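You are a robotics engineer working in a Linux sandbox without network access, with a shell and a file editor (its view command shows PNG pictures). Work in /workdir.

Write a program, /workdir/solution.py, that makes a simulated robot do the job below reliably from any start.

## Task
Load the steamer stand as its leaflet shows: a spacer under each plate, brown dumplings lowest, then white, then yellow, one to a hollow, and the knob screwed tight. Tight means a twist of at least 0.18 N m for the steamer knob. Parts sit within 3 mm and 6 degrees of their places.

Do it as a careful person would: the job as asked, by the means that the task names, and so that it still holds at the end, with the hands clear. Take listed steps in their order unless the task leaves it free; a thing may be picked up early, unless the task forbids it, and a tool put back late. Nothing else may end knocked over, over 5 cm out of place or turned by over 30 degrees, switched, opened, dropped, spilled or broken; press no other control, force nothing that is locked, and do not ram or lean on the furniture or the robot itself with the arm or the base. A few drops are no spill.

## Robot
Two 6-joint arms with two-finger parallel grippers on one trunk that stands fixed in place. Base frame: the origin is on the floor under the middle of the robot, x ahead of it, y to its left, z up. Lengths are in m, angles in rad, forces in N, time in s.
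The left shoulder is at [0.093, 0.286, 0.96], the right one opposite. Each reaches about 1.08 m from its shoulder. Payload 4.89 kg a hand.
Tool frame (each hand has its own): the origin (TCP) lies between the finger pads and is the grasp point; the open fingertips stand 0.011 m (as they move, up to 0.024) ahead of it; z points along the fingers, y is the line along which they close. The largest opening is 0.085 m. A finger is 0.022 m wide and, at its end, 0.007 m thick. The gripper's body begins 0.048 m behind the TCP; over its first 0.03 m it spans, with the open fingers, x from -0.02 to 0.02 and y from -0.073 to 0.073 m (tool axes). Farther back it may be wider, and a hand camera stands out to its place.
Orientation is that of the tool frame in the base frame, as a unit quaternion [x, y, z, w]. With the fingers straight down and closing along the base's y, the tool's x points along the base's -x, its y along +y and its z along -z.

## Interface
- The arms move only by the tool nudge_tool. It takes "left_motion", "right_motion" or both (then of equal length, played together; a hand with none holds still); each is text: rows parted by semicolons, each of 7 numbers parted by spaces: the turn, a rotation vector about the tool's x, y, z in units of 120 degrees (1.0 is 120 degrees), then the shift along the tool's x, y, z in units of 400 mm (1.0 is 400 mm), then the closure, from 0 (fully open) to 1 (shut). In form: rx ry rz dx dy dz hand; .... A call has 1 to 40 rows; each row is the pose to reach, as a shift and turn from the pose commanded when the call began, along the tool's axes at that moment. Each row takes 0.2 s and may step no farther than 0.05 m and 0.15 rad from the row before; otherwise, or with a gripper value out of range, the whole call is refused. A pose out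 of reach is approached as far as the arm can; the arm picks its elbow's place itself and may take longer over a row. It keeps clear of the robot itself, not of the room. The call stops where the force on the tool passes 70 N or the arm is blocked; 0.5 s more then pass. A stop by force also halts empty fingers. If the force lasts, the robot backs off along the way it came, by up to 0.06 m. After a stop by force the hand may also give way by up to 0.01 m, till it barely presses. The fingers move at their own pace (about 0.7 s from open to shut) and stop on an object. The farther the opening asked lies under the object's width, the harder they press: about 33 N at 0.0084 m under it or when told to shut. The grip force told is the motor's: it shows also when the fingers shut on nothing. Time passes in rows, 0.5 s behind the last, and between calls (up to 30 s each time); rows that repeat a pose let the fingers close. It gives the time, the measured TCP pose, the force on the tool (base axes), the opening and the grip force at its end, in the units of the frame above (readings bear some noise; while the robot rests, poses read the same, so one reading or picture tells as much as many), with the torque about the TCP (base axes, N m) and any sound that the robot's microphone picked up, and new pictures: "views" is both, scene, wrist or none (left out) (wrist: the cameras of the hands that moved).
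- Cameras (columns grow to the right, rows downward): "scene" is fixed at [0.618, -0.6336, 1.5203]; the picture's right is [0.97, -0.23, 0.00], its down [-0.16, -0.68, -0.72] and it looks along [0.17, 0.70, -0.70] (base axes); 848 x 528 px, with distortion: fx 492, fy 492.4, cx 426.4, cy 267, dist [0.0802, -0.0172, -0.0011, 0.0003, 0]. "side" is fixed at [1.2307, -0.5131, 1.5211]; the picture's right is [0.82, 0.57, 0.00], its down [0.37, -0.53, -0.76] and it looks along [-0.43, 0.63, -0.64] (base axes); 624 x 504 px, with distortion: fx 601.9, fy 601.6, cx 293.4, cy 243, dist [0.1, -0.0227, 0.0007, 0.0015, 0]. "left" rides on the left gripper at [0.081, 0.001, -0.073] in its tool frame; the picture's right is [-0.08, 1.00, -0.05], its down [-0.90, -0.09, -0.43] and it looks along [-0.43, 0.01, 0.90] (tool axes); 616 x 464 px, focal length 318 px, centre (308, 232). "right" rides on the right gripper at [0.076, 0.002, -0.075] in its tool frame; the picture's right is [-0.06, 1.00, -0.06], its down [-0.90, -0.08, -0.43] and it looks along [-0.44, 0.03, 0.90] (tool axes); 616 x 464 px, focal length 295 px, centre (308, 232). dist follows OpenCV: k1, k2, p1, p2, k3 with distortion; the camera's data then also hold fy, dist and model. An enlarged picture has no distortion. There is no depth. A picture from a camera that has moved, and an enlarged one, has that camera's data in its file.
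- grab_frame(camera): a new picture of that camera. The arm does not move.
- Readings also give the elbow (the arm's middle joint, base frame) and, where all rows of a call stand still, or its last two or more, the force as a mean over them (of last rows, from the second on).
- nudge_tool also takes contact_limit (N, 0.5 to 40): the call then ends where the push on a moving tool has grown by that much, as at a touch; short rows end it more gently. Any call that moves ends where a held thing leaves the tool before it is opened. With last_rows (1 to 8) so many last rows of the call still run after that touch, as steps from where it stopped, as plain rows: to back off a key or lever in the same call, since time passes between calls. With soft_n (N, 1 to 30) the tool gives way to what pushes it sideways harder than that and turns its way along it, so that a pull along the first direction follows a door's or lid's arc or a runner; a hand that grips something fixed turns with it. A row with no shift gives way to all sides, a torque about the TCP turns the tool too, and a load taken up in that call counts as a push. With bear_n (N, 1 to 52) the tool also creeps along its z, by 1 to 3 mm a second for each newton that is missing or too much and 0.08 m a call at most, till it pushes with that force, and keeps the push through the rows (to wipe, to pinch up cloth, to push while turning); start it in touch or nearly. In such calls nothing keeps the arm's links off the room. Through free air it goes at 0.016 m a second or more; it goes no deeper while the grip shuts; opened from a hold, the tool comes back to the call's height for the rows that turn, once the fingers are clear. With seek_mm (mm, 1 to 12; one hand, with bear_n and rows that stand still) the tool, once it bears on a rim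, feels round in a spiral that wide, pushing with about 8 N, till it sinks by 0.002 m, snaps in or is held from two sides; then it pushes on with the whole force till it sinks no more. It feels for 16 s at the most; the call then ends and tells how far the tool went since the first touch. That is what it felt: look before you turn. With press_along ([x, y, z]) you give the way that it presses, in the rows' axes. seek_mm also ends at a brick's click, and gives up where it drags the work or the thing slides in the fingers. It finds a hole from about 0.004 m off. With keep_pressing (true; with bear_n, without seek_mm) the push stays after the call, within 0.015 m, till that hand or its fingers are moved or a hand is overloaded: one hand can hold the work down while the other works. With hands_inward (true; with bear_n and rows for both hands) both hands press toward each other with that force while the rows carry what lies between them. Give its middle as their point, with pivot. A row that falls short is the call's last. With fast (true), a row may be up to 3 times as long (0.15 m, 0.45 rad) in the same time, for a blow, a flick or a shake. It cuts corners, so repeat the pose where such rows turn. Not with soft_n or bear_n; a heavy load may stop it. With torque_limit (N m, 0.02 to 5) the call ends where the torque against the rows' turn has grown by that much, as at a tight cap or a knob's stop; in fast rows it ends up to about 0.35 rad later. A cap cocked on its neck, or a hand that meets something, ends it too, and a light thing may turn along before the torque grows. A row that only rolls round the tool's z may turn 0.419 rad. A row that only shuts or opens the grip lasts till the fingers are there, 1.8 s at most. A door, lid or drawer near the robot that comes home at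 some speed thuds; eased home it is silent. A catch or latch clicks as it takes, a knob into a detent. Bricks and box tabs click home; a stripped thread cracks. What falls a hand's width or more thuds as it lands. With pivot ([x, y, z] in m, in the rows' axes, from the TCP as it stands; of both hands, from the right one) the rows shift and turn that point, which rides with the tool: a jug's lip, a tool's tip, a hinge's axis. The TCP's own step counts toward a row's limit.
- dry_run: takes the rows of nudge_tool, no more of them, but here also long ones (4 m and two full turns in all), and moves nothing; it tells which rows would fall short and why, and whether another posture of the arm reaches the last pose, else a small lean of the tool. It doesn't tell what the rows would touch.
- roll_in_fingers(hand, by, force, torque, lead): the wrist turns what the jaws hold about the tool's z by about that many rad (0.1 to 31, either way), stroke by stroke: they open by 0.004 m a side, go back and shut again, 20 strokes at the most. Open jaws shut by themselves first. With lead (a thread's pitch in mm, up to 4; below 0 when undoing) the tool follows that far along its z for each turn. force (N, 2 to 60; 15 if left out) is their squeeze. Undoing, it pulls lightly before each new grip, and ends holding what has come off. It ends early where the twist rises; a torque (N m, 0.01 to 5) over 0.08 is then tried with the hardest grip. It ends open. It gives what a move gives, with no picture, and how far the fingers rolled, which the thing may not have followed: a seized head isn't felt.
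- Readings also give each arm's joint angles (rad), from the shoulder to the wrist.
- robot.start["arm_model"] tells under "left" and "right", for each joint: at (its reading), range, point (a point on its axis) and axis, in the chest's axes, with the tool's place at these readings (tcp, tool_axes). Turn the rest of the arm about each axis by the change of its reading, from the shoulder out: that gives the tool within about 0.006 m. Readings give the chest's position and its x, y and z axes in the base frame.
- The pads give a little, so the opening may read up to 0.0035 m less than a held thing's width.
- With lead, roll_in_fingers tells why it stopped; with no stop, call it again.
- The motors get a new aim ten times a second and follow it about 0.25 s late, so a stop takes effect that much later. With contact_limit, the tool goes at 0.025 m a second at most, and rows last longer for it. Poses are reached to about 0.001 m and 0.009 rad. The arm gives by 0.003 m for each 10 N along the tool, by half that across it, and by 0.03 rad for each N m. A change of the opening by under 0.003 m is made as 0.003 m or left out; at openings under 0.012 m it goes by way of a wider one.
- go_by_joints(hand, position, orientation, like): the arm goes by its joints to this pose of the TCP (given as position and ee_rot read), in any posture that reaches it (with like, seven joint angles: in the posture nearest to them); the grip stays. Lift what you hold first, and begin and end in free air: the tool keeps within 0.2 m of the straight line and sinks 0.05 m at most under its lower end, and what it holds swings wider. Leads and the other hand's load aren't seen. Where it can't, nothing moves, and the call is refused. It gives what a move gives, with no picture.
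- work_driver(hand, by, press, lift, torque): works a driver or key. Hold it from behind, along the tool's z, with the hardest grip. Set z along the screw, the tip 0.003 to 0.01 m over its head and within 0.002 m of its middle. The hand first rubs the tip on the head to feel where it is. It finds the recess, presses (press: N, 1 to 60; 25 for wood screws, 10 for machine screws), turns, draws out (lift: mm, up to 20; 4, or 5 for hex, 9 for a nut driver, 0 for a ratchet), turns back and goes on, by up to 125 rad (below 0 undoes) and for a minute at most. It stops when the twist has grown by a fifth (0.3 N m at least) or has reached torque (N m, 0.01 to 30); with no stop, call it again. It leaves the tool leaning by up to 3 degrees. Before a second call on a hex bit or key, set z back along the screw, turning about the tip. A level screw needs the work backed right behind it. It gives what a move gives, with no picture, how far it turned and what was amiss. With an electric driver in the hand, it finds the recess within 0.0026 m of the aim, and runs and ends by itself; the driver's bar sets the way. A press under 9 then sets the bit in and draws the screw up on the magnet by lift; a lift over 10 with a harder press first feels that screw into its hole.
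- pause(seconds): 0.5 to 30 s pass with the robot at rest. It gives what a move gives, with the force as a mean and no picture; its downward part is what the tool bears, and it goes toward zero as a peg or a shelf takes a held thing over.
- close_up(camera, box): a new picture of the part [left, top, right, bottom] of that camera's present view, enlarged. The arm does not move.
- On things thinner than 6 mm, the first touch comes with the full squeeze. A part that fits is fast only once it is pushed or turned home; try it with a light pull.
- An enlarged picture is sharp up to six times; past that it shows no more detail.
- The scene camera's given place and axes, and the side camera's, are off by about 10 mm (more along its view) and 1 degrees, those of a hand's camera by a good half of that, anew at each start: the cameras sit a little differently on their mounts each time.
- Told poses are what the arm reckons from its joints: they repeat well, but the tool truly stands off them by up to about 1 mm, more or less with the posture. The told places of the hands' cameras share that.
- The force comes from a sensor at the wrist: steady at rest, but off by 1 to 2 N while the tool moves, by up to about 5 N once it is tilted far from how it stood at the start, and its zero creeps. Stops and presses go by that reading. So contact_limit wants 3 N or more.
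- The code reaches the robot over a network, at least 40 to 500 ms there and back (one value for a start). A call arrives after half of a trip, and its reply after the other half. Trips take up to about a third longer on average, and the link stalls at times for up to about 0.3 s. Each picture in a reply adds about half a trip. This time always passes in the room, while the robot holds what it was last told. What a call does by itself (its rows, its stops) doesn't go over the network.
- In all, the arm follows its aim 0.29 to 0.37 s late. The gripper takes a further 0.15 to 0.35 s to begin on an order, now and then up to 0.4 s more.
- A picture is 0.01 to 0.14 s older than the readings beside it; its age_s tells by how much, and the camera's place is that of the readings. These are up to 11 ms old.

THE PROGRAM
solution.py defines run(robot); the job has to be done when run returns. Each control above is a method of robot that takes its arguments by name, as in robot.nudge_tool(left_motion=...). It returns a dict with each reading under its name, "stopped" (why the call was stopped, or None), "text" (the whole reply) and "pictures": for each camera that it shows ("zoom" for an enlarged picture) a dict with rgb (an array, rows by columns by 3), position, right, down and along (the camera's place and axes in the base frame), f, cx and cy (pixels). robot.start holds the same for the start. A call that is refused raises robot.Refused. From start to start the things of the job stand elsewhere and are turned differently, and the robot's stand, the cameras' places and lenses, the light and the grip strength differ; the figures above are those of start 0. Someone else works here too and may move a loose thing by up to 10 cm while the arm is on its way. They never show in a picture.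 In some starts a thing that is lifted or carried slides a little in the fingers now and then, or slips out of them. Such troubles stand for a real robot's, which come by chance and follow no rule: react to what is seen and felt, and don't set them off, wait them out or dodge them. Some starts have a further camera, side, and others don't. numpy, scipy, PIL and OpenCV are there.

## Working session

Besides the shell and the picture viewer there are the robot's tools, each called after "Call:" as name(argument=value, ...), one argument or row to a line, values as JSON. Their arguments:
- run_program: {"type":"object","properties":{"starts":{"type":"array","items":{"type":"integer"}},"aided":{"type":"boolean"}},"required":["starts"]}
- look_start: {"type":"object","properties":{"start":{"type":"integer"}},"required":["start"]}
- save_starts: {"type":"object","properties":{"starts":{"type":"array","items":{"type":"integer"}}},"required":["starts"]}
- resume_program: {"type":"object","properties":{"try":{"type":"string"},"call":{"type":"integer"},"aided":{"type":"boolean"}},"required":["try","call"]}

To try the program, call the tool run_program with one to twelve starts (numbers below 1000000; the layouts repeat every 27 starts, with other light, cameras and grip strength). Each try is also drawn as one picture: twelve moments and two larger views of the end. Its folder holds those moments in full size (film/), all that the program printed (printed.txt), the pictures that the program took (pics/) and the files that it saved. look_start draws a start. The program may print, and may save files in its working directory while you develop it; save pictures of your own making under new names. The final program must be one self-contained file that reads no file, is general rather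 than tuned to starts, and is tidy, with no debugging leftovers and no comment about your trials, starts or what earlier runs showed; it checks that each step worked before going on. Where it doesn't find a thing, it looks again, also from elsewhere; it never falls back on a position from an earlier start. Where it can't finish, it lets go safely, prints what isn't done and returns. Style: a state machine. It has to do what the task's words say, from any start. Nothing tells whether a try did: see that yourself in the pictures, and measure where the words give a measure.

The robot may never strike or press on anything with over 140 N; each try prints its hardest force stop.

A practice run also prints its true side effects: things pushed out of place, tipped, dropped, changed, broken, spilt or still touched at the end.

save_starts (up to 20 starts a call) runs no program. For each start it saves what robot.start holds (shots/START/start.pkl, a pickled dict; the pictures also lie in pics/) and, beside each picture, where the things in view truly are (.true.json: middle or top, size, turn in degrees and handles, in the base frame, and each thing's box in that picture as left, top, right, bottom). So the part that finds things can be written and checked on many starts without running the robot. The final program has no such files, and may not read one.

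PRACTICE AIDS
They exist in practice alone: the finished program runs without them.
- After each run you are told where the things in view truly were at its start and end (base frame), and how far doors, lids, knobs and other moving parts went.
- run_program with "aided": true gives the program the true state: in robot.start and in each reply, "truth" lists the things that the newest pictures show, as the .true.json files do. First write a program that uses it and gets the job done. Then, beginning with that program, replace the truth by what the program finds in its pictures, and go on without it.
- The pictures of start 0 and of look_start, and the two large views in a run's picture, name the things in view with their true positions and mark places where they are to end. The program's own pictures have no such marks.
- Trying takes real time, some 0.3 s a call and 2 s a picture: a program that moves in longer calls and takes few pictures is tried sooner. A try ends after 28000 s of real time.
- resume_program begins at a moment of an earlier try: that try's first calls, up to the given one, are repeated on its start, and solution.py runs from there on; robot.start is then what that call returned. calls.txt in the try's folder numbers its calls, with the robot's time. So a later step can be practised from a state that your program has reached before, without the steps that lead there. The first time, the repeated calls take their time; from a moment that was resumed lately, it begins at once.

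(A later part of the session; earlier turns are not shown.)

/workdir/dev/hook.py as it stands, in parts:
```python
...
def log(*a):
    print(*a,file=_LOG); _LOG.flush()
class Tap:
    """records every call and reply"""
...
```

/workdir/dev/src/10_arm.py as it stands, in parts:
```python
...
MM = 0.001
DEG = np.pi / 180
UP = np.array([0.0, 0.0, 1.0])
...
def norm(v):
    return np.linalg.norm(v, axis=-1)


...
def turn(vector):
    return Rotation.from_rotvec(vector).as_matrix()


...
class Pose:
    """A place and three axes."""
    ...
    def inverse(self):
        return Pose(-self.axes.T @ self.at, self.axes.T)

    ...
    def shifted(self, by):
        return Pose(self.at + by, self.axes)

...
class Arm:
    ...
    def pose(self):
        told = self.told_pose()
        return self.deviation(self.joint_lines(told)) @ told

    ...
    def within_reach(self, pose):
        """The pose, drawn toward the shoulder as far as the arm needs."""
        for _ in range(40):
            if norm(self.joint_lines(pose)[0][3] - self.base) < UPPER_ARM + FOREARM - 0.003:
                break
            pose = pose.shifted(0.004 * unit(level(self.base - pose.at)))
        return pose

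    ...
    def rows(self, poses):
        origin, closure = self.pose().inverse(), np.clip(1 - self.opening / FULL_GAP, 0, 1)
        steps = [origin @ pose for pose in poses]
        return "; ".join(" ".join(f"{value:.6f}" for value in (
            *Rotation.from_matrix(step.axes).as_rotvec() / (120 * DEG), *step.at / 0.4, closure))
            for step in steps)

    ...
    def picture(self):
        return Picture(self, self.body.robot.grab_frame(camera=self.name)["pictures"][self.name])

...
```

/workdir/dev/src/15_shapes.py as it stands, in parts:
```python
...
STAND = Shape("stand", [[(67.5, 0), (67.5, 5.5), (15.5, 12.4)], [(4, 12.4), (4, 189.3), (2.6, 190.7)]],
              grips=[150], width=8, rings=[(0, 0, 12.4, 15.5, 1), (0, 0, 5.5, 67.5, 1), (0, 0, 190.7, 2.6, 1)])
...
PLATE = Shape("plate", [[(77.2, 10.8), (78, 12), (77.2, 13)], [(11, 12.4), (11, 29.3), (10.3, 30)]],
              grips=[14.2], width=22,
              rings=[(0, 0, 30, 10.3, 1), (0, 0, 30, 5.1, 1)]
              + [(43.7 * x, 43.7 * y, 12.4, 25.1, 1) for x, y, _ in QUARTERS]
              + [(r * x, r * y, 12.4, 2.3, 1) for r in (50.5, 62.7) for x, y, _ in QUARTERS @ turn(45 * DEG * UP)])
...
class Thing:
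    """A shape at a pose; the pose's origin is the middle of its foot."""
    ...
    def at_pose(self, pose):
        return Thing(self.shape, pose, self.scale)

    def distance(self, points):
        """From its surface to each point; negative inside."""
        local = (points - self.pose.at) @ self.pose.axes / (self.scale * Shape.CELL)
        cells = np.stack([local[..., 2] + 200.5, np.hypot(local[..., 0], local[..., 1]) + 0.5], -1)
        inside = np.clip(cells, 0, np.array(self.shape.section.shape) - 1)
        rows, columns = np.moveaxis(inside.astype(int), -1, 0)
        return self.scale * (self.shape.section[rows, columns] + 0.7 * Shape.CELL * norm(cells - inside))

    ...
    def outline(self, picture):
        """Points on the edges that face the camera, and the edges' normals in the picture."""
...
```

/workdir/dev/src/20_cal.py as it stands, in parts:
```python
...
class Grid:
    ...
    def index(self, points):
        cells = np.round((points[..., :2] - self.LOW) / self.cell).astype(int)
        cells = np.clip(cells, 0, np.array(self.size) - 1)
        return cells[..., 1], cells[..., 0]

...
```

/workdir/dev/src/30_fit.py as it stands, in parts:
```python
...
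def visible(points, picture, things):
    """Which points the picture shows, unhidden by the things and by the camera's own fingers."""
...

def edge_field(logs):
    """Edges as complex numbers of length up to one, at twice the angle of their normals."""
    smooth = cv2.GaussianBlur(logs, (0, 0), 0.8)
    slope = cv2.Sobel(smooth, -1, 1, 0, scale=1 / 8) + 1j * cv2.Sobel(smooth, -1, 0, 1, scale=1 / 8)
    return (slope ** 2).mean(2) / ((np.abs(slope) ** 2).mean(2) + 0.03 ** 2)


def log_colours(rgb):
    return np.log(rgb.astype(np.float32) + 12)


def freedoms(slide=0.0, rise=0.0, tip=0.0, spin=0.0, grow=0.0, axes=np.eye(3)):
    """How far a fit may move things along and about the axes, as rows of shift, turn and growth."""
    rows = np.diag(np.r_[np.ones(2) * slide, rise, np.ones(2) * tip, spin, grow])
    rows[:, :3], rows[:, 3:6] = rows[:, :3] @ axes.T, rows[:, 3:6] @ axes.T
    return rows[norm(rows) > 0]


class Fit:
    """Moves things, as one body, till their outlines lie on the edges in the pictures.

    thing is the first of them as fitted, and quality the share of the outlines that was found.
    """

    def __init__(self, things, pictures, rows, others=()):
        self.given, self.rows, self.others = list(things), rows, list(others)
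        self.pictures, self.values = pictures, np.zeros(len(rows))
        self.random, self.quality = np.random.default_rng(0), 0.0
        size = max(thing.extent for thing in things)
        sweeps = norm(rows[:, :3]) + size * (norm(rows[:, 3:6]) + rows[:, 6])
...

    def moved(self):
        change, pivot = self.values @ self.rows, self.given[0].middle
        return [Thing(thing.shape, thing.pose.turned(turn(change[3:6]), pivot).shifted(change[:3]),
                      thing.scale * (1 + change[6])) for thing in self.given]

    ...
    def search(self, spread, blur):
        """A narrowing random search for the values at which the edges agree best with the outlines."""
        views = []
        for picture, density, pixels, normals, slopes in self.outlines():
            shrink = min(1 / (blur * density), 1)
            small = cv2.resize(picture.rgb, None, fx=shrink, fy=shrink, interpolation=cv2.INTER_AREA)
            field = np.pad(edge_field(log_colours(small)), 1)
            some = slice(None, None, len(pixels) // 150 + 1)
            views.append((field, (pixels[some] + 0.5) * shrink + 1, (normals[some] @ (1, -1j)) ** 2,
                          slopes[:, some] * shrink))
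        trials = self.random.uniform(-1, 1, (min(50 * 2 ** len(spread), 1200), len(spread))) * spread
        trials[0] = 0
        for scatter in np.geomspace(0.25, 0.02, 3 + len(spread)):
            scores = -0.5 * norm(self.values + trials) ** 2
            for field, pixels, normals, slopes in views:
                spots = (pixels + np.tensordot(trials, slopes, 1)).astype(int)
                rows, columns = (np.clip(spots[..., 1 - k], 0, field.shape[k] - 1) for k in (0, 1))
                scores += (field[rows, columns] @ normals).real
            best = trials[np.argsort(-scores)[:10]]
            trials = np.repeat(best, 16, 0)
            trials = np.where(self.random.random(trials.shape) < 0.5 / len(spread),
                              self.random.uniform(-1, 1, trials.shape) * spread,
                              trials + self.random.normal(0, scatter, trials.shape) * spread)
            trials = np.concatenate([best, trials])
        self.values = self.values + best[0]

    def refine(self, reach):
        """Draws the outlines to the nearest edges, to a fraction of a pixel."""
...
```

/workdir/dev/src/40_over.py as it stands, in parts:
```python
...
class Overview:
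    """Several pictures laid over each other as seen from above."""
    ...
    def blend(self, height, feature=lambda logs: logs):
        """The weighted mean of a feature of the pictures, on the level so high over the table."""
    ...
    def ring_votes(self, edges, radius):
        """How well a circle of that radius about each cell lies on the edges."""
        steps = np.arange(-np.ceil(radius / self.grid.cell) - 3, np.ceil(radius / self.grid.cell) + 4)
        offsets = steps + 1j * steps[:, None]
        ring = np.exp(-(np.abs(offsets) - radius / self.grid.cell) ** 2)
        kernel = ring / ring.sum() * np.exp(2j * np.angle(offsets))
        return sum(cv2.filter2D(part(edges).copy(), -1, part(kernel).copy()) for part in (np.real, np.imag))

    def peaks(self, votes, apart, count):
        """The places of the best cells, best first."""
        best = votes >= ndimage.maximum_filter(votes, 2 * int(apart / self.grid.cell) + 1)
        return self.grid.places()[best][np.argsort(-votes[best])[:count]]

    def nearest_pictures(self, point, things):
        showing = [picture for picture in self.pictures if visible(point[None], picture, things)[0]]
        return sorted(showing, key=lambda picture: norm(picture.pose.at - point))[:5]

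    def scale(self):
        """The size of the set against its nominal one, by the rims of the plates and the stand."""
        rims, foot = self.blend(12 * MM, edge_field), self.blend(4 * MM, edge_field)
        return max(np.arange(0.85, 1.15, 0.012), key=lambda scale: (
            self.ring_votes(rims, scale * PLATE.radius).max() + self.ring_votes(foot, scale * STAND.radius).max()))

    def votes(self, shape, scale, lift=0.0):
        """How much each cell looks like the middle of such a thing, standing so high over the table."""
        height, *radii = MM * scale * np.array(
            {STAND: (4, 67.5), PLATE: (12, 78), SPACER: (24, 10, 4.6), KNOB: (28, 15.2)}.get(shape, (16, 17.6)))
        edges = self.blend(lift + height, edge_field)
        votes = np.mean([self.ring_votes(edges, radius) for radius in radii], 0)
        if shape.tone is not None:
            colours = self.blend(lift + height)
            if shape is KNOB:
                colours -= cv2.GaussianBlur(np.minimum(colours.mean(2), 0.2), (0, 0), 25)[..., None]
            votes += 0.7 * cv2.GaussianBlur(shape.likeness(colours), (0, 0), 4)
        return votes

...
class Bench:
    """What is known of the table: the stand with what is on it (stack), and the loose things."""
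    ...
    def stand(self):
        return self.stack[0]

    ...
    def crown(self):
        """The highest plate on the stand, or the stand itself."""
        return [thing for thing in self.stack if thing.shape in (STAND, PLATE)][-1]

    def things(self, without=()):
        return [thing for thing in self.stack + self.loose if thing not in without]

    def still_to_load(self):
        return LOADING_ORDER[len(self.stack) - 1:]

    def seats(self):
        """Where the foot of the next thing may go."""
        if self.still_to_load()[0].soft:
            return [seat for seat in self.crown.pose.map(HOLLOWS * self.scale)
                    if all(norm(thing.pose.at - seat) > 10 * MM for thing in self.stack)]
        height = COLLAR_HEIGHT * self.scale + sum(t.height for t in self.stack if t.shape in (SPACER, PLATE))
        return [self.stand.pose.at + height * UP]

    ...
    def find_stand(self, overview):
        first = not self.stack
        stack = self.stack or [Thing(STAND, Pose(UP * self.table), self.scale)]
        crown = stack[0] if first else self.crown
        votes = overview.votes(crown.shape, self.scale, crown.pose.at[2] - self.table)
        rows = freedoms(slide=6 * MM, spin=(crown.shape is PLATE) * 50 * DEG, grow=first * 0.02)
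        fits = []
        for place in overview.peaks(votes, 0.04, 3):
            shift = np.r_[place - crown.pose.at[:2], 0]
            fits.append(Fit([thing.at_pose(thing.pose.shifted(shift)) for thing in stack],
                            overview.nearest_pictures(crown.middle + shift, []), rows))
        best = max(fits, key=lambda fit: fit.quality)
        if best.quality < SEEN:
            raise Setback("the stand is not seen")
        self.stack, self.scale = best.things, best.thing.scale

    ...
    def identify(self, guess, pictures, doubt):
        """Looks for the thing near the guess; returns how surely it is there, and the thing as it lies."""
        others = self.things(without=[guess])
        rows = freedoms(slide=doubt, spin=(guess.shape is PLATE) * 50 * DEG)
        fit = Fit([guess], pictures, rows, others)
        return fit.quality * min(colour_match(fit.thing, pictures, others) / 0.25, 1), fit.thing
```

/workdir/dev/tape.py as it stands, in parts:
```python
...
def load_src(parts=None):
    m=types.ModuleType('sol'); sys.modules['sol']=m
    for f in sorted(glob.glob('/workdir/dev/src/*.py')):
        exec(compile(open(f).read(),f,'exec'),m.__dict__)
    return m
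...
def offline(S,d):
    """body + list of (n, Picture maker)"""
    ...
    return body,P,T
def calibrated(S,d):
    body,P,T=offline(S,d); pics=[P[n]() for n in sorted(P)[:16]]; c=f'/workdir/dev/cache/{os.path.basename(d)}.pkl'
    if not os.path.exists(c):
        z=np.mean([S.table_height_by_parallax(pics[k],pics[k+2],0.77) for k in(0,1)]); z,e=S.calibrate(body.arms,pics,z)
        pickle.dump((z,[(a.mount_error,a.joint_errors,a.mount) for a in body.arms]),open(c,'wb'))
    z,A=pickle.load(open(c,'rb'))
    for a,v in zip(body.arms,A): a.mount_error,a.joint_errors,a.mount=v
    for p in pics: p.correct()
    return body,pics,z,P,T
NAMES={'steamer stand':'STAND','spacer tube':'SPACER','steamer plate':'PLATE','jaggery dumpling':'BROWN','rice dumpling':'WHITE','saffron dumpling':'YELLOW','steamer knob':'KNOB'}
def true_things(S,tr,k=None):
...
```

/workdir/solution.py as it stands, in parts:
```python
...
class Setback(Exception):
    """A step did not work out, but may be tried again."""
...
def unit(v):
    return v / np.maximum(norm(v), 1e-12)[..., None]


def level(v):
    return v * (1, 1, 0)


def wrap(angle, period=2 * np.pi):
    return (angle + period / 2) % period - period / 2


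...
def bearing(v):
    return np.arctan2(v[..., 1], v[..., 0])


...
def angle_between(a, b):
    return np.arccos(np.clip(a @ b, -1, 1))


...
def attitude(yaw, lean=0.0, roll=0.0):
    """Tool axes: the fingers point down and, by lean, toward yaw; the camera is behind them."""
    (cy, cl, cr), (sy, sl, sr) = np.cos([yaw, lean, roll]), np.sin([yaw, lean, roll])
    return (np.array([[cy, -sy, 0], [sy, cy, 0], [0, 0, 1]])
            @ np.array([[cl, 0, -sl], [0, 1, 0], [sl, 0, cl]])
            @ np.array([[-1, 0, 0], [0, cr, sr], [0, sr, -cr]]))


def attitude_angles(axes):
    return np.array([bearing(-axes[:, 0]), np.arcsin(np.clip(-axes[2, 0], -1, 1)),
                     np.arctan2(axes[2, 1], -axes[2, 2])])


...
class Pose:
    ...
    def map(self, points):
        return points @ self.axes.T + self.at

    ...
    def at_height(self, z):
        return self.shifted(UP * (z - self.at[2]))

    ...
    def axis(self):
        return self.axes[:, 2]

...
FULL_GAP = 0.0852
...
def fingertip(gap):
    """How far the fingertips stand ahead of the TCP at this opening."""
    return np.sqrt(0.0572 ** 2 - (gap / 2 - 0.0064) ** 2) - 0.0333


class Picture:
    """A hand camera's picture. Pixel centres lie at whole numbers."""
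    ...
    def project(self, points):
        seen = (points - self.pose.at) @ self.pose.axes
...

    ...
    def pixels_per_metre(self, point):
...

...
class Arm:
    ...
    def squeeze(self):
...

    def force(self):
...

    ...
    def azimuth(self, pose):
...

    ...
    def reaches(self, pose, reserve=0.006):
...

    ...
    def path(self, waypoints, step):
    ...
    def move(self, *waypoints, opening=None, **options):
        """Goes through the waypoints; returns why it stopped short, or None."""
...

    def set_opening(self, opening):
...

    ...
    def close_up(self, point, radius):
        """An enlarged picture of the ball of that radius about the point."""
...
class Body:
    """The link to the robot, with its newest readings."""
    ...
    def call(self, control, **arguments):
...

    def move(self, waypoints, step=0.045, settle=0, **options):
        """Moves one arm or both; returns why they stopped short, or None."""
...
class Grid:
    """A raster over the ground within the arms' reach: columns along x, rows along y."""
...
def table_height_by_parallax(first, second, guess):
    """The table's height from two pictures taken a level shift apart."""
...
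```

```bash
cd /workdir/dev; python - <<'E'
s=open('src/30_fit.py').read()
a=s.index("def edge_field"); b=s.index("def log_colours")
s=s[:a]+'''def edge_field(logs):
    """Edges as complex numbers of length up to one, at twice the angle of their normals."""
    smooth = cv2.GaussianBlur(logs, (0, 0), 0.8)
    x, y = (cv2.Sobel(smooth, -1, 1 - k, k, scale=1 / 8) for k in (0, 1))
    xx, yy, xy = (cv2.transform(product, np.ones((1, 3))) for product in (x * x, y * y, x * y))
    return (xx - yy + 2j * xy) * (1 / (xx + yy + 0.05 ** 2))


@functools.lru_cache(24)
def shrunk_edges(picture, shrink):
    small = cv2.resize(picture.rgb, None, fx=shrink, fy=shrink, interpolation=cv2.INTER_AREA)
    return np.pad(edge_field(log_colours(small)), 1)


'''+s[b:]
s=s.replace('''            shrink = min(1 / (blur * density), 1)
            small = cv2.resize(picture.rgb, None, fx=shrink, fy=shrink, interpolation=cv2.INTER_AREA)
            field = np.pad(edge_field(log_colours(small)), 1)
''','''            shrink = 0.8 ** np.clip(np.round(np.log(blur * density) / np.log(1.25)), 0, 15)
            field = shrunk_edges(picture, shrink)
''')
a=s.index("    thing is the first of them"); b=s.index("    def moved")
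s=s[:a]+'''    rows: the freedoms; others: things that may hide them; starts: other poses of the first thing to begin from.
    Afterwards, thing is the first of them as fitted, and quality the share of the outlines that was found.
    """

    def __init__(self, things, pictures, rows, others=(), starts=None):
        self.pictures, self.rows, self.others = pictures, rows, list(others)
        self.random, self.quality = np.random.default_rng(0), 0.0
        size = max(thing.extent for thing in things)
        sweeps = norm(rows[:, :3]) + size * (norm(rows[:, 3:6]) + rows[:, 6])
        blur, outcomes = min(sweeps.max() / 4, size / 12, 2.5 * MM), []
        for start in starts or [things[0].pose]:
            self.given = [thing.at_pose(start @ things[0].pose.inverse() @ thing.pose) for thing in things]
            self.values = np.zeros(len(rows))
            outcomes.append((self.search(np.ones(len(rows)), blur), self.given, self.values))
        _, self.given, self.values = max(outcomes, key=lambda outcome: outcome[0])
        while blur > 0.6 * MM:
            blur /= 2.2
            self.search(np.minimum(4.5 * blur / sweeps, 1), blur)
        for reach in (0.9 * MM, 0.45 * MM):
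            self.refine(reach)
        self.things = self.moved()
        self.thing = self.things[0]

'''+s[b:]
s=s.replace("        self.values = self.values + best[0]\n","        self.values = self.values + best[0]\n        return scores.max() / (20 + sum(len(pixels) for _, pixels, _, _ in views))\n")
open('src/30_fit.py','w').write(s)
s=open('src/10_arm.py').read()
s=s.replace("    return np.linalg.norm(v, axis=-1)",'    return np.sqrt(np.einsum("...i,...i", v, v))')
open('src/10_arm.py','w').write(s)
s=open('src/15_shapes.py').read()
s=s.replace('''    def distance(self, points):''','''    def spins(self, period, step):
        """Its pose, turned about its own axis by each step of the period."""
        return [self.pose @ Pose(np.zeros(3), turn(spin * UP)) for spin in np.arange(0, period - step / 2, step)]

    def distance(self, points):''')
open('src/15_shapes.py','w').write(s)
s=open('src/40_over.py').read()
s=s.replace("spin=(crown.shape is PLATE) * 50 * DEG","spin=(crown.shape is PLATE) * 9 * DEG")
s=s.replace('''            fits.append(Fit([thing.at_pose(thing.pose.shifted(shift)) for thing in stack],
                            overview.nearest_pictures(crown.middle + shift, []), rows))''','''            starts = stack[0].spins(90 * DEG, (15 if crown.shape is PLATE else 90) * DEG)
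            fits.append(Fit(stack, overview.nearest_pictures(crown.middle + shift, []), rows,
                            starts=[start.shifted(shift) for start in starts]))''')
s=s.replace('''        rows = freedoms(slide=doubt, spin=(guess.shape is PLATE) * 50 * DEG)
        fit = Fit([guess], pictures, rows, others)''','''        rows = freedoms(slide=doubt, spin=(guess.shape is PLATE) * 9 * DEG)
        fit = Fit([guess], pictures, rows, others, guess.spins(90 * DEG, 15 * DEG) if guess.shape is PLATE else None)''')
s=s.replace('''        """The size of the set against its nominal one, by the rims of the plates and the stand."""
        rims, foot = self.blend(12 * MM, edge_field), self.blend(4 * MM, edge_field)
        return max(np.arange(0.85, 1.15, 0.012), key=lambda scale: (
            self.ring_votes(rims, scale * PLATE.radius).max() + self.ring_votes(foot, scale * STAND.radius).max()))''','''        """The size of the set against its nominal one, by the rims of the plates."""
        rims = self.blend(12 * MM, edge_field)
        sizes = np.arange(0.85, 1.15, 0.014)
        votes = (self.ring_votes(rims, size * PLATE.radius) for size in sizes)
        return sizes[np.argmax([v[self.grid.index(self.peaks(v, 0.06, 3))].sum() for v in votes])]''')
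s=s.replace("colours -= cv2","colours = colours - cv2")
open('src/40_over.py','w').write(s)
E
python t5.py | cut -c1-330
```

```text
pl 0.74/1.00, pl 0.73/1.00, pl 0.65/1.00, br 0.62/0.79, br 0.64/0.48, br 0.69/0.55, br 0.55/0.48, wh 0.93/0.88, wh 0.92/0.82, wh 0.85/0.74, wh 0.85/0.65, ye 0.73/0.77, ye 0.67/0.75, ye 0.57/0.81, ye 0.65/0.83, sp 0.76/1.00, sp 0.71/1.00, sp 0.66/1.00, kn 0.62/0.70, 
 _start0 19 1.0022 13.8s maxerr 1.0 [0.0765 0.0731 0.0728]
pl 0.73/1.00, pl 0.73/1.00, pl 0.73/1.00, br 0.71/0.74, br 0.62/0.47, br 0.61/0.31, br 0.65/0.53, wh 0.95/0.65, wh 0.97/0.67, wh 0.93/0.65, wh 0.82/0.71, ye 0.79/0.64, ye 0.70/0.56, ye 0.60/0.51, ye 0.67/0.64, sp 0.76/1.00, sp 0.66/1.00, sp 0.61/1.00, kn 0.65/0.64, 
 start15 19 1.0024 11.6s maxerr 1.1 [0.0721 0.069  0.0708]
pl 0.74/1.00, pl 0.71/1.00, pl 0.73/1.00, br 0.82/0.66, br 0.74/0.67, br 0.74/0.64, br 0.79/0.60, wh 0.95/0.91, wh 0.92/0.92, wh 0.83/0.82, wh 0.81/0.85, ye 0.61/0.65, ye 0.63/0.63, ye 0.51/0.56, ye 0.67/0.59, sp 0.82/1.00, sp 0.78/1.00, sp 0.67/1.00, kn 0.64/0.77, 
 start17 19 1.0006 11.8s maxerr 1.1 [0.0588 0.0534 0.0532]
```

```bash
cd /workdir/dev; cat > src/50_plan.py <<'E'


# ---------------------------------------------------------------- planning

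HOVER = 0.06
FINGER_PLAY = 5 * MM
HOLLOW_DEPTH = 9.4 * MM
ANY_LEAN = np.array([0, 15, -15, 28, -28, 37, -37, 45, -45, -52]) * DEG


@dataclasses.dataclass
class Errand:
    """One arm takes a thing to one of the seats, which are on the stand if it loads, else on the table."""
    arm: Arm
    thing: Thing
    pick: Pose
    seats: list
    loads: bool


def loading_leans(shape):
    """The leans of the hand against the thing's axis at which it can be loaded, best first."""
    if shape.soft:
        return np.array([0, 8, -8, 16, -16, 24, -24, 32]) * DEG
    return np.array([0] if shape is KNOB else [40, 36, 44]) * DEG


def grips(thing, leans):
    """Poses of the tool on the thing, each with its lean, its height and a cost."""
    for lean, (rank, height) in itertools.product(leans, enumerate(thing.shape.grips * thing.scale)):
        axes, bite = attitude(0, lean), 9 * MM
        pinch = UP * (height + 0.011 * abs(np.sin(lean)) + bite * np.cos(lean))
        grip = Pose(pinch - axes[:, 2] * (fingertip(thing.width) - bite), axes)
        for pose in thing.spins(2 * np.pi, (15 if thing.shape.soft else 10) * DEG):
            yield pose @ grip, (lean, height), 6 * abs(lean - leans[0]) + 8 * rank


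class Planner:
    """Chooses grips, places and routes at which the arms keep clear of everything known."""

    def __init__(self, body, bench):
        self.body, self.bench = body, bench

    def clearances(self, balls, things):
        """How far the balls keep from the ground and from each thing near them."""
        points, radii, bench = balls[:, :3], balls[:, 3], self.bench
        ground = bench.table + np.minimum(bench.relief[bench.grid.index(points)], 0.32)
        gaps = [np.min(points[:, 2] - radii - ground)]
        for thing, distances in zip(things, cdist([thing.middle for thing in things] + [UP], points) - radii):
            near = distances < thing.extent + 0.02
            if near.any():
                gaps.append(np.min(thing.distance(points[near]) - radii[near]))
        return np.array(gaps)

    def strain(self, arm, pose, thing, things, rise=HOVER):
        """The cost of having the hand at this pose, opened round the thing; infinite where it cannot be."""
        if pose.axis[2] > -0.5 or not (arm.reaches(pose) and arm.reaches(pose.shifted(rise * UP))):
            return np.inf
        gap = thing.width + 2 * FINGER_PLAY
        ahead = pose.shifted(pose.axis * (fingertip(thing.width) - fingertip(gap)))
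        gaps = self.clearances(arm.balls(ahead, gap), things) / MM
        if gaps.min() < 0.5:
            return np.inf
        yaw = bearing(-pose.axes[:, 0])
        return np.sum(np.maximum(8 - gaps, 0) ** 2) / 6 + 1.2 * abs(wrap(yaw - arm.azimuth(pose)))

    def picks(self, arm, thing, leans, things):
        """The grips that the arm can take: (cost, pose, kind of grip)."""
        if norm(level(thing.middle - arm.base)) < 1.12:
            for pose, kind, cost in grips(thing, leans):
                cost += self.strain(arm, pose, thing, things)
                if cost < np.inf:
                    yield cost, pose, kind

    def set_down(self, errand, hold, upright):
        """The tool's pose that has the held thing at that upright pose, and the pose it comes down from."""
        thing, pose = errand.thing, upright @ hold.inverse()
        floor = upright.at[2] + (errand.loads and thing.shape.soft) * HOLLOW_DEPTH * thing.scale
        tips = pose.map(np.array([(side * 0.011, 0, fingertip(thing.width)) for side in (1, -1)]))
        pose = pose.shifted(UP * max(floor + 1.5 * MM - tips[:, 2].min(), 0.4 * MM))
        over_rod = errand.loads and not thing.shape.soft
        return pose, pose.shifted(UP * (self.bench.stand.top[2] + 8 * MM - upright.at[2] if over_rod else 0.045))

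    def placing(self, errand, hold):
        """The best upright pose for the held thing on one of its seats, with its cost."""
        thing, crown = errand.thing, self.bench.crown
        things, best = self.bench.things(without=[thing]), (np.inf, None)
        in_line = errand.loads and thing.shape is PLATE and crown.shape is PLATE
        for step, extra in [(90, 0), (10, 20)] if in_line else [(15, 0)]:
            for seat in errand.seats:
                for upright in thing.at_pose(Pose(seat, crown.pose.axes)).spins(2 * np.pi, step * DEG):
                    pose, above = self.set_down(errand, hold, upright)
                    cost = extra + self.strain(errand.arm, pose, thing, things, above.at[2] + 0.02 - pose.at[2])
                    if cost < best[0]:
                        best = cost, upright
            if best[1]:
                break
        return best

    def errand(self, candidates, seats, loads):
        """The cheapest way to take one of the things to one of the seats, or None."""
        options = []
        for arm, thing in itertools.product(self.body.arms, candidates):
            leans = loading_leans(thing.shape) if loads else ANY_LEAN
            stretch = 12 * norm(level(thing.middle - arm.base))
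            options += [(cost + stretch, kind, Errand(arm, thing, pose, seats, loads))
                        for cost, pose, kind in self.picks(arm, thing, leans, self.bench.things(without=[thing]))]
        least, best, placings = np.inf, None, {}
        for cost, kind, errand in sorted(options, key=lambda option: option[0]):
            if cost >= least:
                break
            key = errand.arm, errand.pick if errand.thing.shape is PLATE and loads else kind
            if key not in placings:
                placings[key] = self.placing(errand, errand.pick.inverse() @ errand.thing.pose)[0]
            if cost + placings[key] < least:
                least, best = cost + placings[key], errand
        return best

    def free_spots(self, thing, radius):
        """Places on the bare table with that much room about them for the thing."""
        bench = self.bench
        spots = np.array([(x, y, bench.table) for x in np.arange(0.5, 1, 0.015) for y in np.arange(-0.6, 0.5, 0.015)])
        free = bench.room[bench.grid.index(spots)] > radius
        for other in bench.things(without=[thing]):
            free &= norm(level(spots - other.middle)) > radius + other.radius + 0.06 * (other is bench.stand)
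        return spots[free]

    def can_pick(self, arm, thing, things):
        return any(True for _ in self.picks(arm, thing, loading_leans(thing.shape), things))

    def stand_errand(self):
        """Moves the stand, if from another place the arms can load it with less handling; else None."""
        bench, stand = self.bench, self.bench.stand

        def awkwardness(spots, arm, thing):
            plumb = thing.shape not in (SPACER, PLATE)
            if norm(level(thing.middle - arm.base)) > (0.99 if plumb else 1.05):
                return np.ones(len(spots))
            return np.interp(norm(level(spots - arm.base)), (0.84, 0.89) if plumb else (0.88, 1.06), (0, 1))

        spots = np.vstack([stand.pose.at, self.free_spots(stand, PLATE.radius * bench.scale + 0.012)])
        reach = np.min([norm(level(spots - arm.base)) for arm in self.body.arms], 0)
        costs = 50 * (reach > 0.865) + 2 * norm(spots - spots[0]) + 0.6 * (np.arange(len(spots)) > 0)
        for thing in bench.loose:
            costs += np.min([awkwardness(spots, arm, thing) for arm in self.body.arms], 0)
        options = []
        for k in spread_out(spots, costs, 0.04, 8):
            moved = stand.at_pose(Pose(spots[k]))
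            blocked = sum(not any(self.can_pick(arm, thing, bench.things(without=[stand, thing]) + [moved])
                                  for arm in self.body.arms) for thing in bench.loose)
            options.append((costs[k] + 2 * blocked, k))
        for _, k in sorted(options):
            errand = self.errand([stand], [spots[k]], loads=False) if k else None
            if errand or not k:
                return errand
        return None

    def aside_errand(self, thing):
        """Sets the thing down at a place from which it can be loaded; None if that cannot be done."""
        loader = min(self.body.arms, key=lambda arm: norm(self.bench.stand.middle - arm.base))
        spots = self.free_spots(thing, thing.radius + 0.025)
        costs = norm(spots - thing.middle) + sum(
            (8 if arm is loader else 2) * np.maximum(norm(level(spots - arm.base)) - 0.86, 0) for arm in self.body.arms)
        for k in spread_out(spots, costs, 0.05, 12):
            if self.can_pick(loader, thing.at_pose(Pose(spots[k])), self.bench.things(without=[thing])):
                errand = self.errand([thing], [spots[k]], loads=False)
                if errand:
                    return errand
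        return None

    def next_errand(self):
        bench, shape = self.bench, self.bench.still_to_load()[0]
        candidates = [thing for thing in bench.loose if thing.shape is shape]
        if not candidates:
            raise Setback(f"no loose {shape.name} is seen")
        errand = self.errand(candidates, bench.seats(), loads=True)
        neighbours = sorted(bench.loose, key=lambda thing: min(norm(thing.middle - c.middle) for c in candidates))
        for thing in neighbours[:len(candidates) + 3]:
            errand = errand or self.aside_errand(thing)
        if not errand:
            raise Setback(f"no arm can take a {shape.name}")
        return errand

    def route(self, arm, goal, load=None, without=()):
        """Waypoints to the goal at the least height that is clear; load is the held thing in the tool's frame."""
        start, things = arm.pose(), self.bench.things(without)
        cargo = load.pose.map(np.concatenate(load.shape.pieces)[::3] * load.scale) if load else np.zeros((0, 3))

        def clear(pose):
            balls = np.r_[arm.balls(pose, max(arm.gap(), arm.opening)), np.c_[pose.map(cargo), np.zeros(len(cargo))]]
            return self.clearances(balls, things).min() > 15 * MM

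        for height in max(start.at[2], goal.at[2]) + np.arange(0, 0.32, 0.016):
            ends = start.at_height(height), goal.at_height(height)
            if height > self.bench.table + 0.33 or all(map(clear, arm.path(ends, 0.02, ends[0]))):
                break
        return [ends[0], ends[0], ends[1], ends[1], goal]


def spread_out(spots, costs, apart, count):
    """The indices of the cheapest spots that lie at least so far apart."""
    chosen = []
    for k in np.argsort(costs):
        if len(chosen) < count and all(norm(spots[k] - spots[other]) > apart for other in chosen):
            chosen.append(k)
    return chosen
E
cat > src/60_job.py <<'E'


# ---------------------------------------------------------------- the job

class State(enum.Enum):
    CALIBRATE = enum.auto()
    SURVEY = enum.auto()
    PLAN = enum.auto()
    APPROACH = enum.auto()
    GRASP = enum.auto()
    CARRY = enum.auto()
    LOWER = enum.auto()
    SCREW = enum.auto()
    RELEASE = enum.auto()
    INSPECT = enum.auto()
    RECOVER = enum.auto()
    WITHDRAW = enum.auto()
    DONE = enum.auto()


# Views of the left hand, mirrored for the right one: x, y, height over the table, yaw and lean in degrees.
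OVERVIEW = [(0.7, 0.5, 0.33, 0, -10), (0.87, 0.5, 0.32, 0, 0), (0.87, 0.16, 0.32, 0, 0), (0.7, 0.17, 0.33, 0, -10)]
SIDE_VIEWS = [(0.62, 0.45, 0.28, 30, 20), (0.88, 0.45, 0.34, 90, -10), (0.75, 0.33, 0.3, 140, 0),
              (0.8, 0.25, 0.28, -25, 36), (0.7, 0.2, 0.3, -65, 5), (0.88, 0.25, 0.34, -110, -10)]
SOFT_SQUEEZE = 3.6 * MM
THREAD_PITCH_MM = 1.25
MOST_SETBACKS_A_STEP = 6


class Job:
    """The state machine. Each state's method does its step, checks it and returns the next state."""

    def __init__(self, robot):
        self.body = Body(robot)
        self.bench = self.planner = self.errand = self.hold = self.target = None
        self.stand_placed, self.setbacks = False, 0

    def run(self):
        state = State.CALIBRATE
        while state is not State.DONE:
            try:
                state = getattr(self, state.name.lower())()
            except (Setback, self.body.robot.Refused) as setback:
                print(f"{state.name.lower()}: {setback}")
                self.setbacks += 1
                state = State.DONE if state is State.WITHDRAW else State.RECOVER

    # ------------------------------------------------------------ moving and looking

    def look_from(self, views, table):
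        pictures = []
        for arm in self.body.arms:
            arm.opening = FULL_GAP
        for x, y, height, yaw, lean in views:
            self.body.move({arm: [Pose((x, arm.side * y, table + height), attitude(arm.side * yaw * DEG, lean * DEG))]
                            for arm in self.body.arms}, settle=2)
            pictures += [arm.picture() for arm in self.body.arms]
        return pictures

    def travel(self, arm, goal):
        carries = self.hold and arm is self.errand.arm
        route = (self.planner.route(arm, goal, self.errand.thing.at_pose(self.hold), [self.errand.thing])
                 if carries else self.planner.route(arm, goal))
        stopped = arm.move(*route, settle=1)
        if stopped or norm(arm.pose().at - arm.within_reach(goal).at) > 8 * MM:
            raise Setback(f"the {arm.name} arm did not arrive ({stopped})")

    def settle_at(self, arm, pose):
        """Takes the hand the last bit of the way."""
        for _ in range(3):
            miss = arm.pose().inverse() @ pose
            if norm(miss.at) < 0.25 * MM and miss.tilt < 0.25 * DEG:
                return
            if arm.move(pose, step=0.01, settle=1):
                raise Setback(f"the {arm.name} arm was stopped")

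    def keep_watch(self, arm):
        """Takes the arm out of the way, with its camera on the stand."""
        at = np.array([0.52, arm.side * 0.5, self.bench.table + 0.34])
        sight = self.bench.stand.middle - at
        pose = Pose(at, attitude(bearing(sight), angle_between(unit(sight), -UP) - 30 * DEG))
        if norm(arm.pose().at - at) > 0.02 or angle_between(arm.pose().axis, pose.axis) > 10 * DEG:
            self.travel(arm, pose)
            arm.set_opening(FULL_GAP)

    def both_views(self, point, radius):
        arm = self.errand.arm
        return [arm.close_up(point, radius), self.body.other(arm).close_up(point, radius)]

    def sight_thing(self, doubt):
        """Finds the errand's thing again under the hand, and moves the pick along; returns by how much."""
        errand, thing = self.errand, self.errand.thing
        pictures = [errand.arm.close_up(thing.middle, thing.extent + doubt + 5 * MM)]
        quality, seen = self.bench.identify(thing, pictures, doubt)
        if quality < SEEN:
            raise Setback(f"the {thing.shape.name} is not where it was")
        shift = seen.middle - thing.middle
        thing.pose, errand.pick = seen.pose, errand.pick.shifted(shift)
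        return norm(shift)

    def measure_hold(self):
        """Sees how the thing sits in the fingers."""
        arm, thing = self.errand.arm, self.errand.thing
        tool = arm.pose()
        held = thing.at_pose(tool @ self.hold)
        if not thing.shape.soft and arm.gap() < thing.width - 5 * MM:
            self.hold = None
            raise Setback(f"the {thing.shape.name} is not in the fingers")
        rows = freedoms(slide=6 * MM, rise=MM, spin=10 * DEG, axes=np.roll(tool.axes, 1, 1))
        if thing.shape is PLATE:
            rows = np.r_[rows, freedoms(spin=4 * DEG)]
        pictures = self.both_views(held.middle, held.extent + 10 * MM)
        fit = Fit([held], pictures, rows)
        if fit.quality < 0.2:
            raise Setback(f"the {thing.shape.name} is not seen in the fingers")
        self.hold = tool.inverse() @ fit.thing.pose
        if thing.shape.soft:
            self.hold = tool.inverse() @ held.pose.shifted(fit.thing.middle - held.middle)

    def take_in(self, pictures):
        overview = Overview(pictures, self.bench.table)
        for arm in self.body.arms:
            arm.table_colour = np.median([colour for colour, picture in zip(overview.table_colours, pictures)
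                                          if picture.arm is arm], 0)
        self.bench.survey(overview)

    # ------------------------------------------------------------ states

    def calibrate(self):
        guess = self.body.left.base[2] - 0.2
        pictures = self.look_from([(0.68, y, 0.34, 0, -10) for y in (0.28, 0.48)], guess)
        table = np.mean([table_height_by_parallax(*pictures[k::2], guess) for k in (0, 1)])
        pictures += self.look_from(SIDE_VIEWS + OVERVIEW[:0:-1], table)
        table, misfit = calibrate(self.body.arms, pictures, table)
        if misfit > MM:
            raise Setback("the pictures of the table do not agree")
        self.bench = Bench(table)
        self.planner = Planner(self.body, self.bench)
        self.take_in(pictures)
        return State.PLAN

    def survey(self):
        self.take_in(self.look_from(OVERVIEW + SIDE_VIEWS[::-1] * (self.setbacks > 1), self.bench.table))
        return State.PLAN

    def plan(self):
        if not self.bench.still_to_load():
            return State.WITHDRAW
        self.errand = None if self.stand_placed else self.planner.stand_errand()
        self.stand_placed = self.errand is None
        self.errand = self.errand or self.planner.next_errand()
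        return State.APPROACH

    def approach(self):
        arm = self.errand.arm
        self.keep_watch(self.body.other(arm))
        self.travel(arm, self.errand.pick.shifted(HOVER * UP))
        arm.set_opening(self.errand.thing.width + 2 * FINGER_PLAY)
        if self.sight_thing(8 * MM) > 3 * MM:
            return State.PLAN
        self.settle_at(arm, self.errand.pick.shifted(HOVER * UP))
        return State.GRASP

    def grasp(self):
        arm, thing = self.errand.arm, self.errand.thing
        if arm.move(self.errand.pick, step=5 * MM, contact_limit=4):
            raise Setback(f"the hand met something on its way to the {thing.shape.name}")
        self.sight_thing(3 * MM)
        self.settle_at(arm, self.errand.pick)
        hold = arm.pose().inverse() @ thing.pose
        arm.set_opening(thing.width - SOFT_SQUEEZE if thing.shape.soft else 0)
        self.hold = hold
        arm.move(self.errand.pick.shifted(0.03 * UP), step=0.01, settle=1)
        self.measure_hold()
        return State.CARRY

    def carry(self):
        arm = self.errand.arm
        _, self.target = self.planner.placing(self.errand, self.hold)
        if not self.target:
            raise Setback(f"the {self.errand.thing.shape.name} sits too crooked in the fingers")
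        self.travel(arm, self.planner.set_down(self.errand, self.hold, self.target)[1])
        self.measure_hold()
        self.settle_at(arm, self.planner.set_down(self.errand, self.hold, self.target)[1])
        return State.LOWER

    def lower(self):
        arm, thing = self.errand.arm, self.errand.thing
        pose, above = self.planner.set_down(self.errand, self.hold, self.target)
        stopped = None
        if self.errand.loads and not thing.shape.soft:
            stopped = arm.move(above.shifted(-0.018 * UP), step=2 * MM, contact_limit=4)
            if thing.shape is KNOB:
                return State.SCREW
        stopped = stopped or arm.move(pose, step=5 * MM, contact_limit=5)
        if arm.pose().at[2] > pose.at[2] + 3 * MM:
            raise Setback(f"the {thing.shape.name} did not go down ({stopped})")
        return State.RELEASE

    def screw(self):
        arm = self.errand.arm
        for _ in range(5):
            self.body.call("roll_in_fingers", hand=arm.name, by=31, lead=THREAD_PITCH_MM, torque=0.25)
            self.both_views(self.bench.stand.top, 0.06)
        return State.RELEASE

    def release(self):
        arm, thing = self.errand.arm, self.errand.thing
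        arm.set_opening(thing.width + 2 * FINGER_PLAY)
        thing.pose, self.hold = self.target, None
        arm.move(arm.pose().shifted(HOVER * UP), step=0.02, settle=1)
        return State.INSPECT

    def inspect(self):
        bench, thing = self.bench, self.errand.thing
        if self.errand.loads:
            bench.loose.remove(thing)
            bench.stack.append(thing)
        if thing in bench.stack:
            pictures = self.both_views(bench.crown.middle, bench.crown.extent + 0.015)
            fit = Fit(bench.stack, pictures, freedoms(slide=4 * MM, spin=(bench.crown.shape is PLATE) * 6 * DEG))
            bench.stack = fit.things
            if thing.shape is not STAND:
                Fit([bench.stack[-1]], pictures, freedoms(slide=4 * MM, rise=3 * MM, tip=10 * DEG), bench.stack[:-1])
        self.setbacks = 0
        return State.PLAN

    def recover(self):
        if self.setbacks > 2 or self.hold:
            return State.WITHDRAW
        if self.errand:
            self.keep_watch(self.errand.arm)
        return State.SURVEY if self.bench else State.CALIBRATE

    def withdraw(self):
        for arm in self.body.arms:
            self.keep_watch(arm)
        print("left to load:", len(self.bench.still_to_load()))
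        return State.DONE


def run(robot):
    Job(robot).run()
E
cat > hook2.py <<'E'

import traceback as _tb
_NAMES={'steamer stand':STAND,'spacer tube':SPACER,'steamer plate':PLATE,'jaggery dumpling':BROWN,'rice dumpling':WHITE,'saffron dumpling':YELLOW,'steamer knob':KNOB}
_G={'state':'','k':0}
def _overlay(p,things,others,size=308):
    c=p.project(np.mean([t.middle for t in things],0)); r=min(max(max(t.extent for t in things)*p.pixels_per_metre(things[0].middle)*1.5,4),310); k=size/(2*r); o=np.clip(c,[r,min(r,232)],[616-r,max(464-r,232)])-r
    im=cv2.warpAffine(np.ascontiguousarray(p.rgb[...,::-1]),np.array([[k,0,-k*o[0]],[0,k,-k*o[1]]]),(size,size),flags=cv2.INTER_LINEAR)
    im=(255*(im/255.)**0.8).astype(np.uint8)
    for t in things:
        P,N=t.outline(p); v=visible(P,p,list(things)+list(others))
        for u in (p.project(P[v])-o)*k: cv2.circle(im,tuple(int(x) for x in np.round(u*16)),14,(255,255,0),-1,cv2.LINE_AA,4)
    return im
def _vs_truth(t):
    c=[x for x in (_G['tap'].truth or []) if _NAMES.get(x['name']) is t.shape]
    if not c: return ''
    x=min(c,key=lambda x:norm(np.array(x['centre'])-t.middle)); d=(t.middle-x['centre'])*1e3
    return 'truth: d=%s tilt=%s'%(np.round(d,1),x.get('tilt')) if norm(d)<40 else ''
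_fit0=Fit.__init__
def _fit(self,things,pictures,rows,others=(),*a,**kw):
    _fit0(self,things,pictures,rows,others,*a,**kw); _G['k']+=1; t=self.thing
    log('  fit%d %s%s q=%.2f at %s moved %s tilt %.1f'%(_G['k'],t.shape.name[:6],'+%d'%(len(things)-1) if len(things)>1 else '',self.quality,np.round(t.middle,4),np.round((t.middle-things[0].middle)*1e3,1),t.pose.tilt/DEG),_vs_truth(t))
    if pictures: cv2.imwrite('f%03d_%s_%s.jpg'%(_G['k'],_G['state'],t.shape.name[:5]),np.hstack([_overlay(p,self.things,others) for p in pictures[:2]]))
    ser=lambda L:[(x.shape.name,x.pose.at,x.pose.axes,x.scale) for x in L]
    _pk.dump(dict(k=_G['k'],state=_G['state'],things=ser(things),others=ser(others),rows=rows,pics=[p.n for p in pictures],out=ser(self.things),q=self.quality,truth=_G['tap'].truth),_G['fits']); _G['fits'].flush()
Fit.__init__=_fit
_pic0=Picture.__init__
def _pic(self,*a): _pic0(self,*a); self.n=_G['tap'].n
Picture.__init__=_pic
def _wrap(name):
    f=getattr(Job,name)
    def g(self):
        _G['state']=name; t=_time.process_time(); log('%s  #%d t=%s'%(name.upper(),_G['tap'].n,self.body.readings['time_s']))
        try: r=f(self)
        except Exception as e: log('  !!',repr(e) if isinstance(e,Setback) else _tb.format_exc()); raise
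        finally:
            if name in('calibrate','survey') and self.bench:
                b=self.bench; _pk.dump(dict(table=b.table,scale=b.scale,relief=np.float16(b.relief),room=np.float16(b.room),n=len(b.stack),things=[(x.shape.name,x.pose.at,x.pose.axes,x.scale) for x in b.things()],arms=[(a.mount_error.at,a.mount_error.axes,a.joint_errors,a.mount.at,a.mount.axes,a.table_colour) for a in self.body.arms]),open('bench%04d.pkl'%_G['tap'].n,'wb'))
        e=self.errand
        if name=='plan' and e: log('  ',e.arm.name,e.thing.shape.name,np.round(e.thing.middle,3),'att',np.round(attitude_angles(e.pick.axes)/DEG),'load' if e.loads else 'aside %s'%np.round(e.seats[0],3),'cpu %.1f'%(_time.process_time()-t))
        if name in('grasp','carry','lower'): log('   gap %.1f squeeze %.1f force %s att %s'%(e.arm.gap()*1e3,e.arm.squeeze(),e.arm.force(),np.round(attitude_angles(e.arm.pose().axes)/DEG,1)))
        return r
    setattr(Job,name,g)
for _s in State:
    if _s is not State.DONE: _wrap(_s.name.lower())
def run(robot):
    _G['tap']=Tap(robot); _G['fits']=open('fits.pkl','wb'); Job(_G['tap']).run()
E
cat > build.sh <<'E'
#!/bin/bash
cd /workdir/dev
if [ "$1" = final ]; then cat src/*.py > ../solution.py; else cat src/*.py hook.py hook2.py "$@" > ../solution.py; fi
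python -m py_compile ../solution.py && wc -l ../solution.py
E
chmod +x build.sh; ./build.sh
cat > t6.py <<'E'
from tape import *
import time
S=load_src()
SH={s.name:s for s in (S.STAND,S.SPACER,S.PLATE,S.KNOB,*S.DUMPLINGS)}
def dry(body,B):
    P=S.Planner(body,B); out=[]; t0=time.time(); e=P.stand_errand(); n=0
    while B.still_to_load() and n<30:
        n+=1
        try: e=e or P.next_errand()
        except S.Setback as x: out.append('FAIL '+str(x)); break
        hold=e.pick.inverse()@e.thing.pose; c,up=P.placing(e,hold); a=S.attitude_angles(e.pick.axes)/S.DEG; b=S.attitude_angles(P.set_down(e,hold,up)[0].axes)/S.DEG
        oth=B.things([e.thing]); cl=lambda p:P.clearances(e.arm.balls(p,e.thing.width+0.01),[t for t in oth if not(t in B.stack and t.shape is S.PLATE)])[1:].min(initial=0.009)*1e3
        out.append('%s%s%s %d>%d/%d c%d,%d'%(e.arm.name[0].upper(),e.thing.shape.name[:2],'' if e.loads else '*%d'%(S.norm(up.at-e.thing.pose.at)*100),a[0],b[0],round(a[1]),cl(e.pick),cl(P.set_down(e,hold,up)[0]))+('!' if c>=20 else ''))
        e.thing.pose=up
        if e.loads: B.loose.remove(e.thing); B.stack.append(e.thing)
        e=None
    return '%.0fs '%(time.time()-t0)+' | '.join(out)
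if __name__=='__main__':
  for s in (0,15,17,20,24,5,7):
    body,_,T=offline(S,f'/workdir/runs/008_start{s}'); z,k,relief,room,th=pickle.load(open(f'cache/bench_start{s}.pkl','rb'))
    B=S.Bench(z); B.scale,B.relief,B.room,B.grid=k,relief,room,S.Grid(0.0015); L=[S.Thing(SH[n],p,k) for n,p in th]; B.stack,B.loose=L[:1],L[1:]
    print(s,dry(body,B),flush=True)
E
timeout 550 python t6.py
```

```text
1527 ../solution.py
0 29s Lst*2 0>0/0 c9,9 | Lsp -10>5/40 c9,6 | Lpl 3>0/40 c9,9 | Lbr -15>14/8 c9,9 | Lbr -45>0/24 c7,8 | Lbr -30>-75/8 c9,9 | Lbr -30>89/24 c2,8 | Lsp -10>4/40 c9,9 | Lpl 19>39/40 c9,9 | Lwh -30>0/8 c8,9 | Lwh -30>14/8 c9,9 | Lwh 45>29/-8 c9,9 | Rwh*13 15>14/0 c9,9 | Lwh -30>0/0 c9,5 | Lsp -10>4/40 c9,9 | Lpl 2>9/40 c9,9 | Lye -30>0/0 c9,9 | Lye -15>0/16 c9,8 | Lye -15>-15/24 c9,9 | Lye -15>14/0 c9,9 | Rkn*13 0>14/0 c9,9 | Lkn -35>-5/0 c9,9
15 28s Lst*14 -20>-20/28 c9,9 | Rsp 9>25/40 c9,5 | Lpl 6>-25/40 c9,9 | Rbr 0>15/16 c9,9 | Rbr -75>59/16 c9,8 | Rbr -105>-30/16 c6,8 | Rbr -45>149/8 c9,7 | Rsp 9>25/40 c9,9 | Lpl 0>-44/40 c9,9 | Rwh 15>14/8 c9,9 | Rwh 0>60/-8 c9,9 | Rwh 0>-30/-8 c8,9 | Rwh 15>14/0 c9,5 | Rsp*20 -70>-10/-45 c9,9 | Rsp 9>24/40 c9,9 | Lpl 1>-44/40 c9,9 | Rye 0>15/0 c9,9 | Rye 0>60/0 c9,9 | Rye 0>15/8 c9,9 | Rye 0>60/0 c9,9 | Rkn 0>15/0 c9,9
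17 27s Lst*9 -20>-20/15 c9,9 | Rsp 0>29/40 c9,6 | Lpl 15>-15/40 c9,9 | Rbr 0>60/8 c8,9 | Rbr 15>59/8 c9,9 | Rbr 15>-15/16 c7,7 | Rbr 0>60/0 c9,4 | Rsp 9>25/40 c9,9 | Lpl -4>-25/40 c9,9 | Rwh 0>29/8 c5,9 | Rwh 29>29/0 c7,5 | Rwh 45>75/-8 c9,9 | Rwh 45>60/8 c6,9 | Rsp 9>24/36 c9,9 | Lpl 22>-25/40 c9,9 | Rye -15>29/0 c9,9 | Rye 0>60/0 c9,9 | Rye -90>29/16 c9,8 | Rye 74>44/16 c9,9 | Lkn*37 -40>-10/28 c9,9 | Lkn -10>-25/0 c9,9
20 29s Rst*52 20>-10/45 c9,9 | Rsp -10>-10/40 c9,5 | Rpl 44>-5/40 c9,9 | Rbr 0>0/8 c9,6 | Rbr 45>0/8 c9,6 | Rbr 29>-90/8 c9,6 | Rbr -105>0/-8 c7,4 | Rsp 20>-10/40 c9,9 | Lpl*30 3>-10/0 c9,9 | Rpl 9>-5/40 c9,9 | Rwh -15>0/8 c9,9 | Rwh -15>-45/-8 c9,9 | Rwh 59>0/8 c9,9 | Rwh 15>44/-8 c9,9 | Rsp 29>-15/40 c9,9 | Lpl*40 16>-15/0 c9,9 | Rpl 24>-5/40 c9,9 | Rye 29>-15/0 c9,9 | Rye 45>0/16 c9,9 | Rye 29>0/8 c6,9 | Rye 0>29/16 c9,9 | Rkn*23 -20>9/28 c9,9 | Rkn 9>-5/0 c9,9
24 21s Rst*15 9>9/0 c9,9 | Rsp 20>4/40 c9,5 | Lpl 14>-35/40 c9,9 | Rbr 0>0/8 c6,7 | Rbr -60>0/8 c9,7 | Rbr -30>89/8 c9,7 | Rbr -105>-90/16 c9,8 | Rsp 9>9/40 c8,9 | Lpl -9>-65/40 c9,9 | Rwh 0>14/8 c9,9 | Rwh 0>0/8 c9,9 | Rwh 0>89/8 c9,9 | Rwh 105>14/-16 c9,9 | Rsp 80>4/36 c1,9 | Lpl -6>-35/40 c9,9 | Rye 0>14/-16 c9,9 | Rye 45>0/-16 c9,9 | Rye 0>14/16 c9,9 | Rye 74>0/24 c9,9 | Rkn 29>14/0 c9,9
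5 32s Lst*18 0>-15/0 c9,9 | Lsp 0>-15/40 c9,5 | Lpl 14>-15/40 c9,9 | Rbr 15>29/8 c9,5 | Rbr 15>0/16 c9,8 | Rbr 105>29/-8 c8,8 | Rbr -105>29/-8 c9,8 | Lsp -90>-15/40 c9,9 | Lpl 32>-5/40 c9,9 | Lwh -15>-15/-8 c9,9 | Rwh 29>29/8 c9,8 | Rwh -15>29/-8 c9,8 | Rwh 15>29/8 c9,8 | Rsp 9>24/40 c9,9 | Lpl 6>-15/40 c9,9 | Rye 15>29/0 c9,9 | Rye 15>29/0 c9,9 | Lye -75>-15/-8 c9,9 | Rye 119>59/24 c9,8 | Lkn -10>-10/0 c9,9
7 33s Lst*23 -10>-10/28 c9,9 | Rsp 9>25/40 c9,5 | Lpl 10>-15/40 c9,9 | Rbr -15>29/8 c7,6 | Rbr 0>29/32 c9,9 | Rbr -15>-60/16 c7,7 | Rbr -15>119/32 c5,9 | Rsp 20>19/40 c9,9 | Lpl -8>-5/40 c9,9 | Rwh 15>29/8 c9,9 | Rwh -60>29/8 c9,9 | Rwh 0>0/-8 c9,9 | Rwh 15>29/0 c9,5 | Lsp -130>-10/40 c9,9 | Lpl 4>-15/40 c9,9 | Rye 0>29/0 c9,9 | Rye 59>29/0 c9,9 | Rye 15>29/0 c9,9 | Rye 15>29/0 c9,9 | Rkn 0>29/0 c9,9
```

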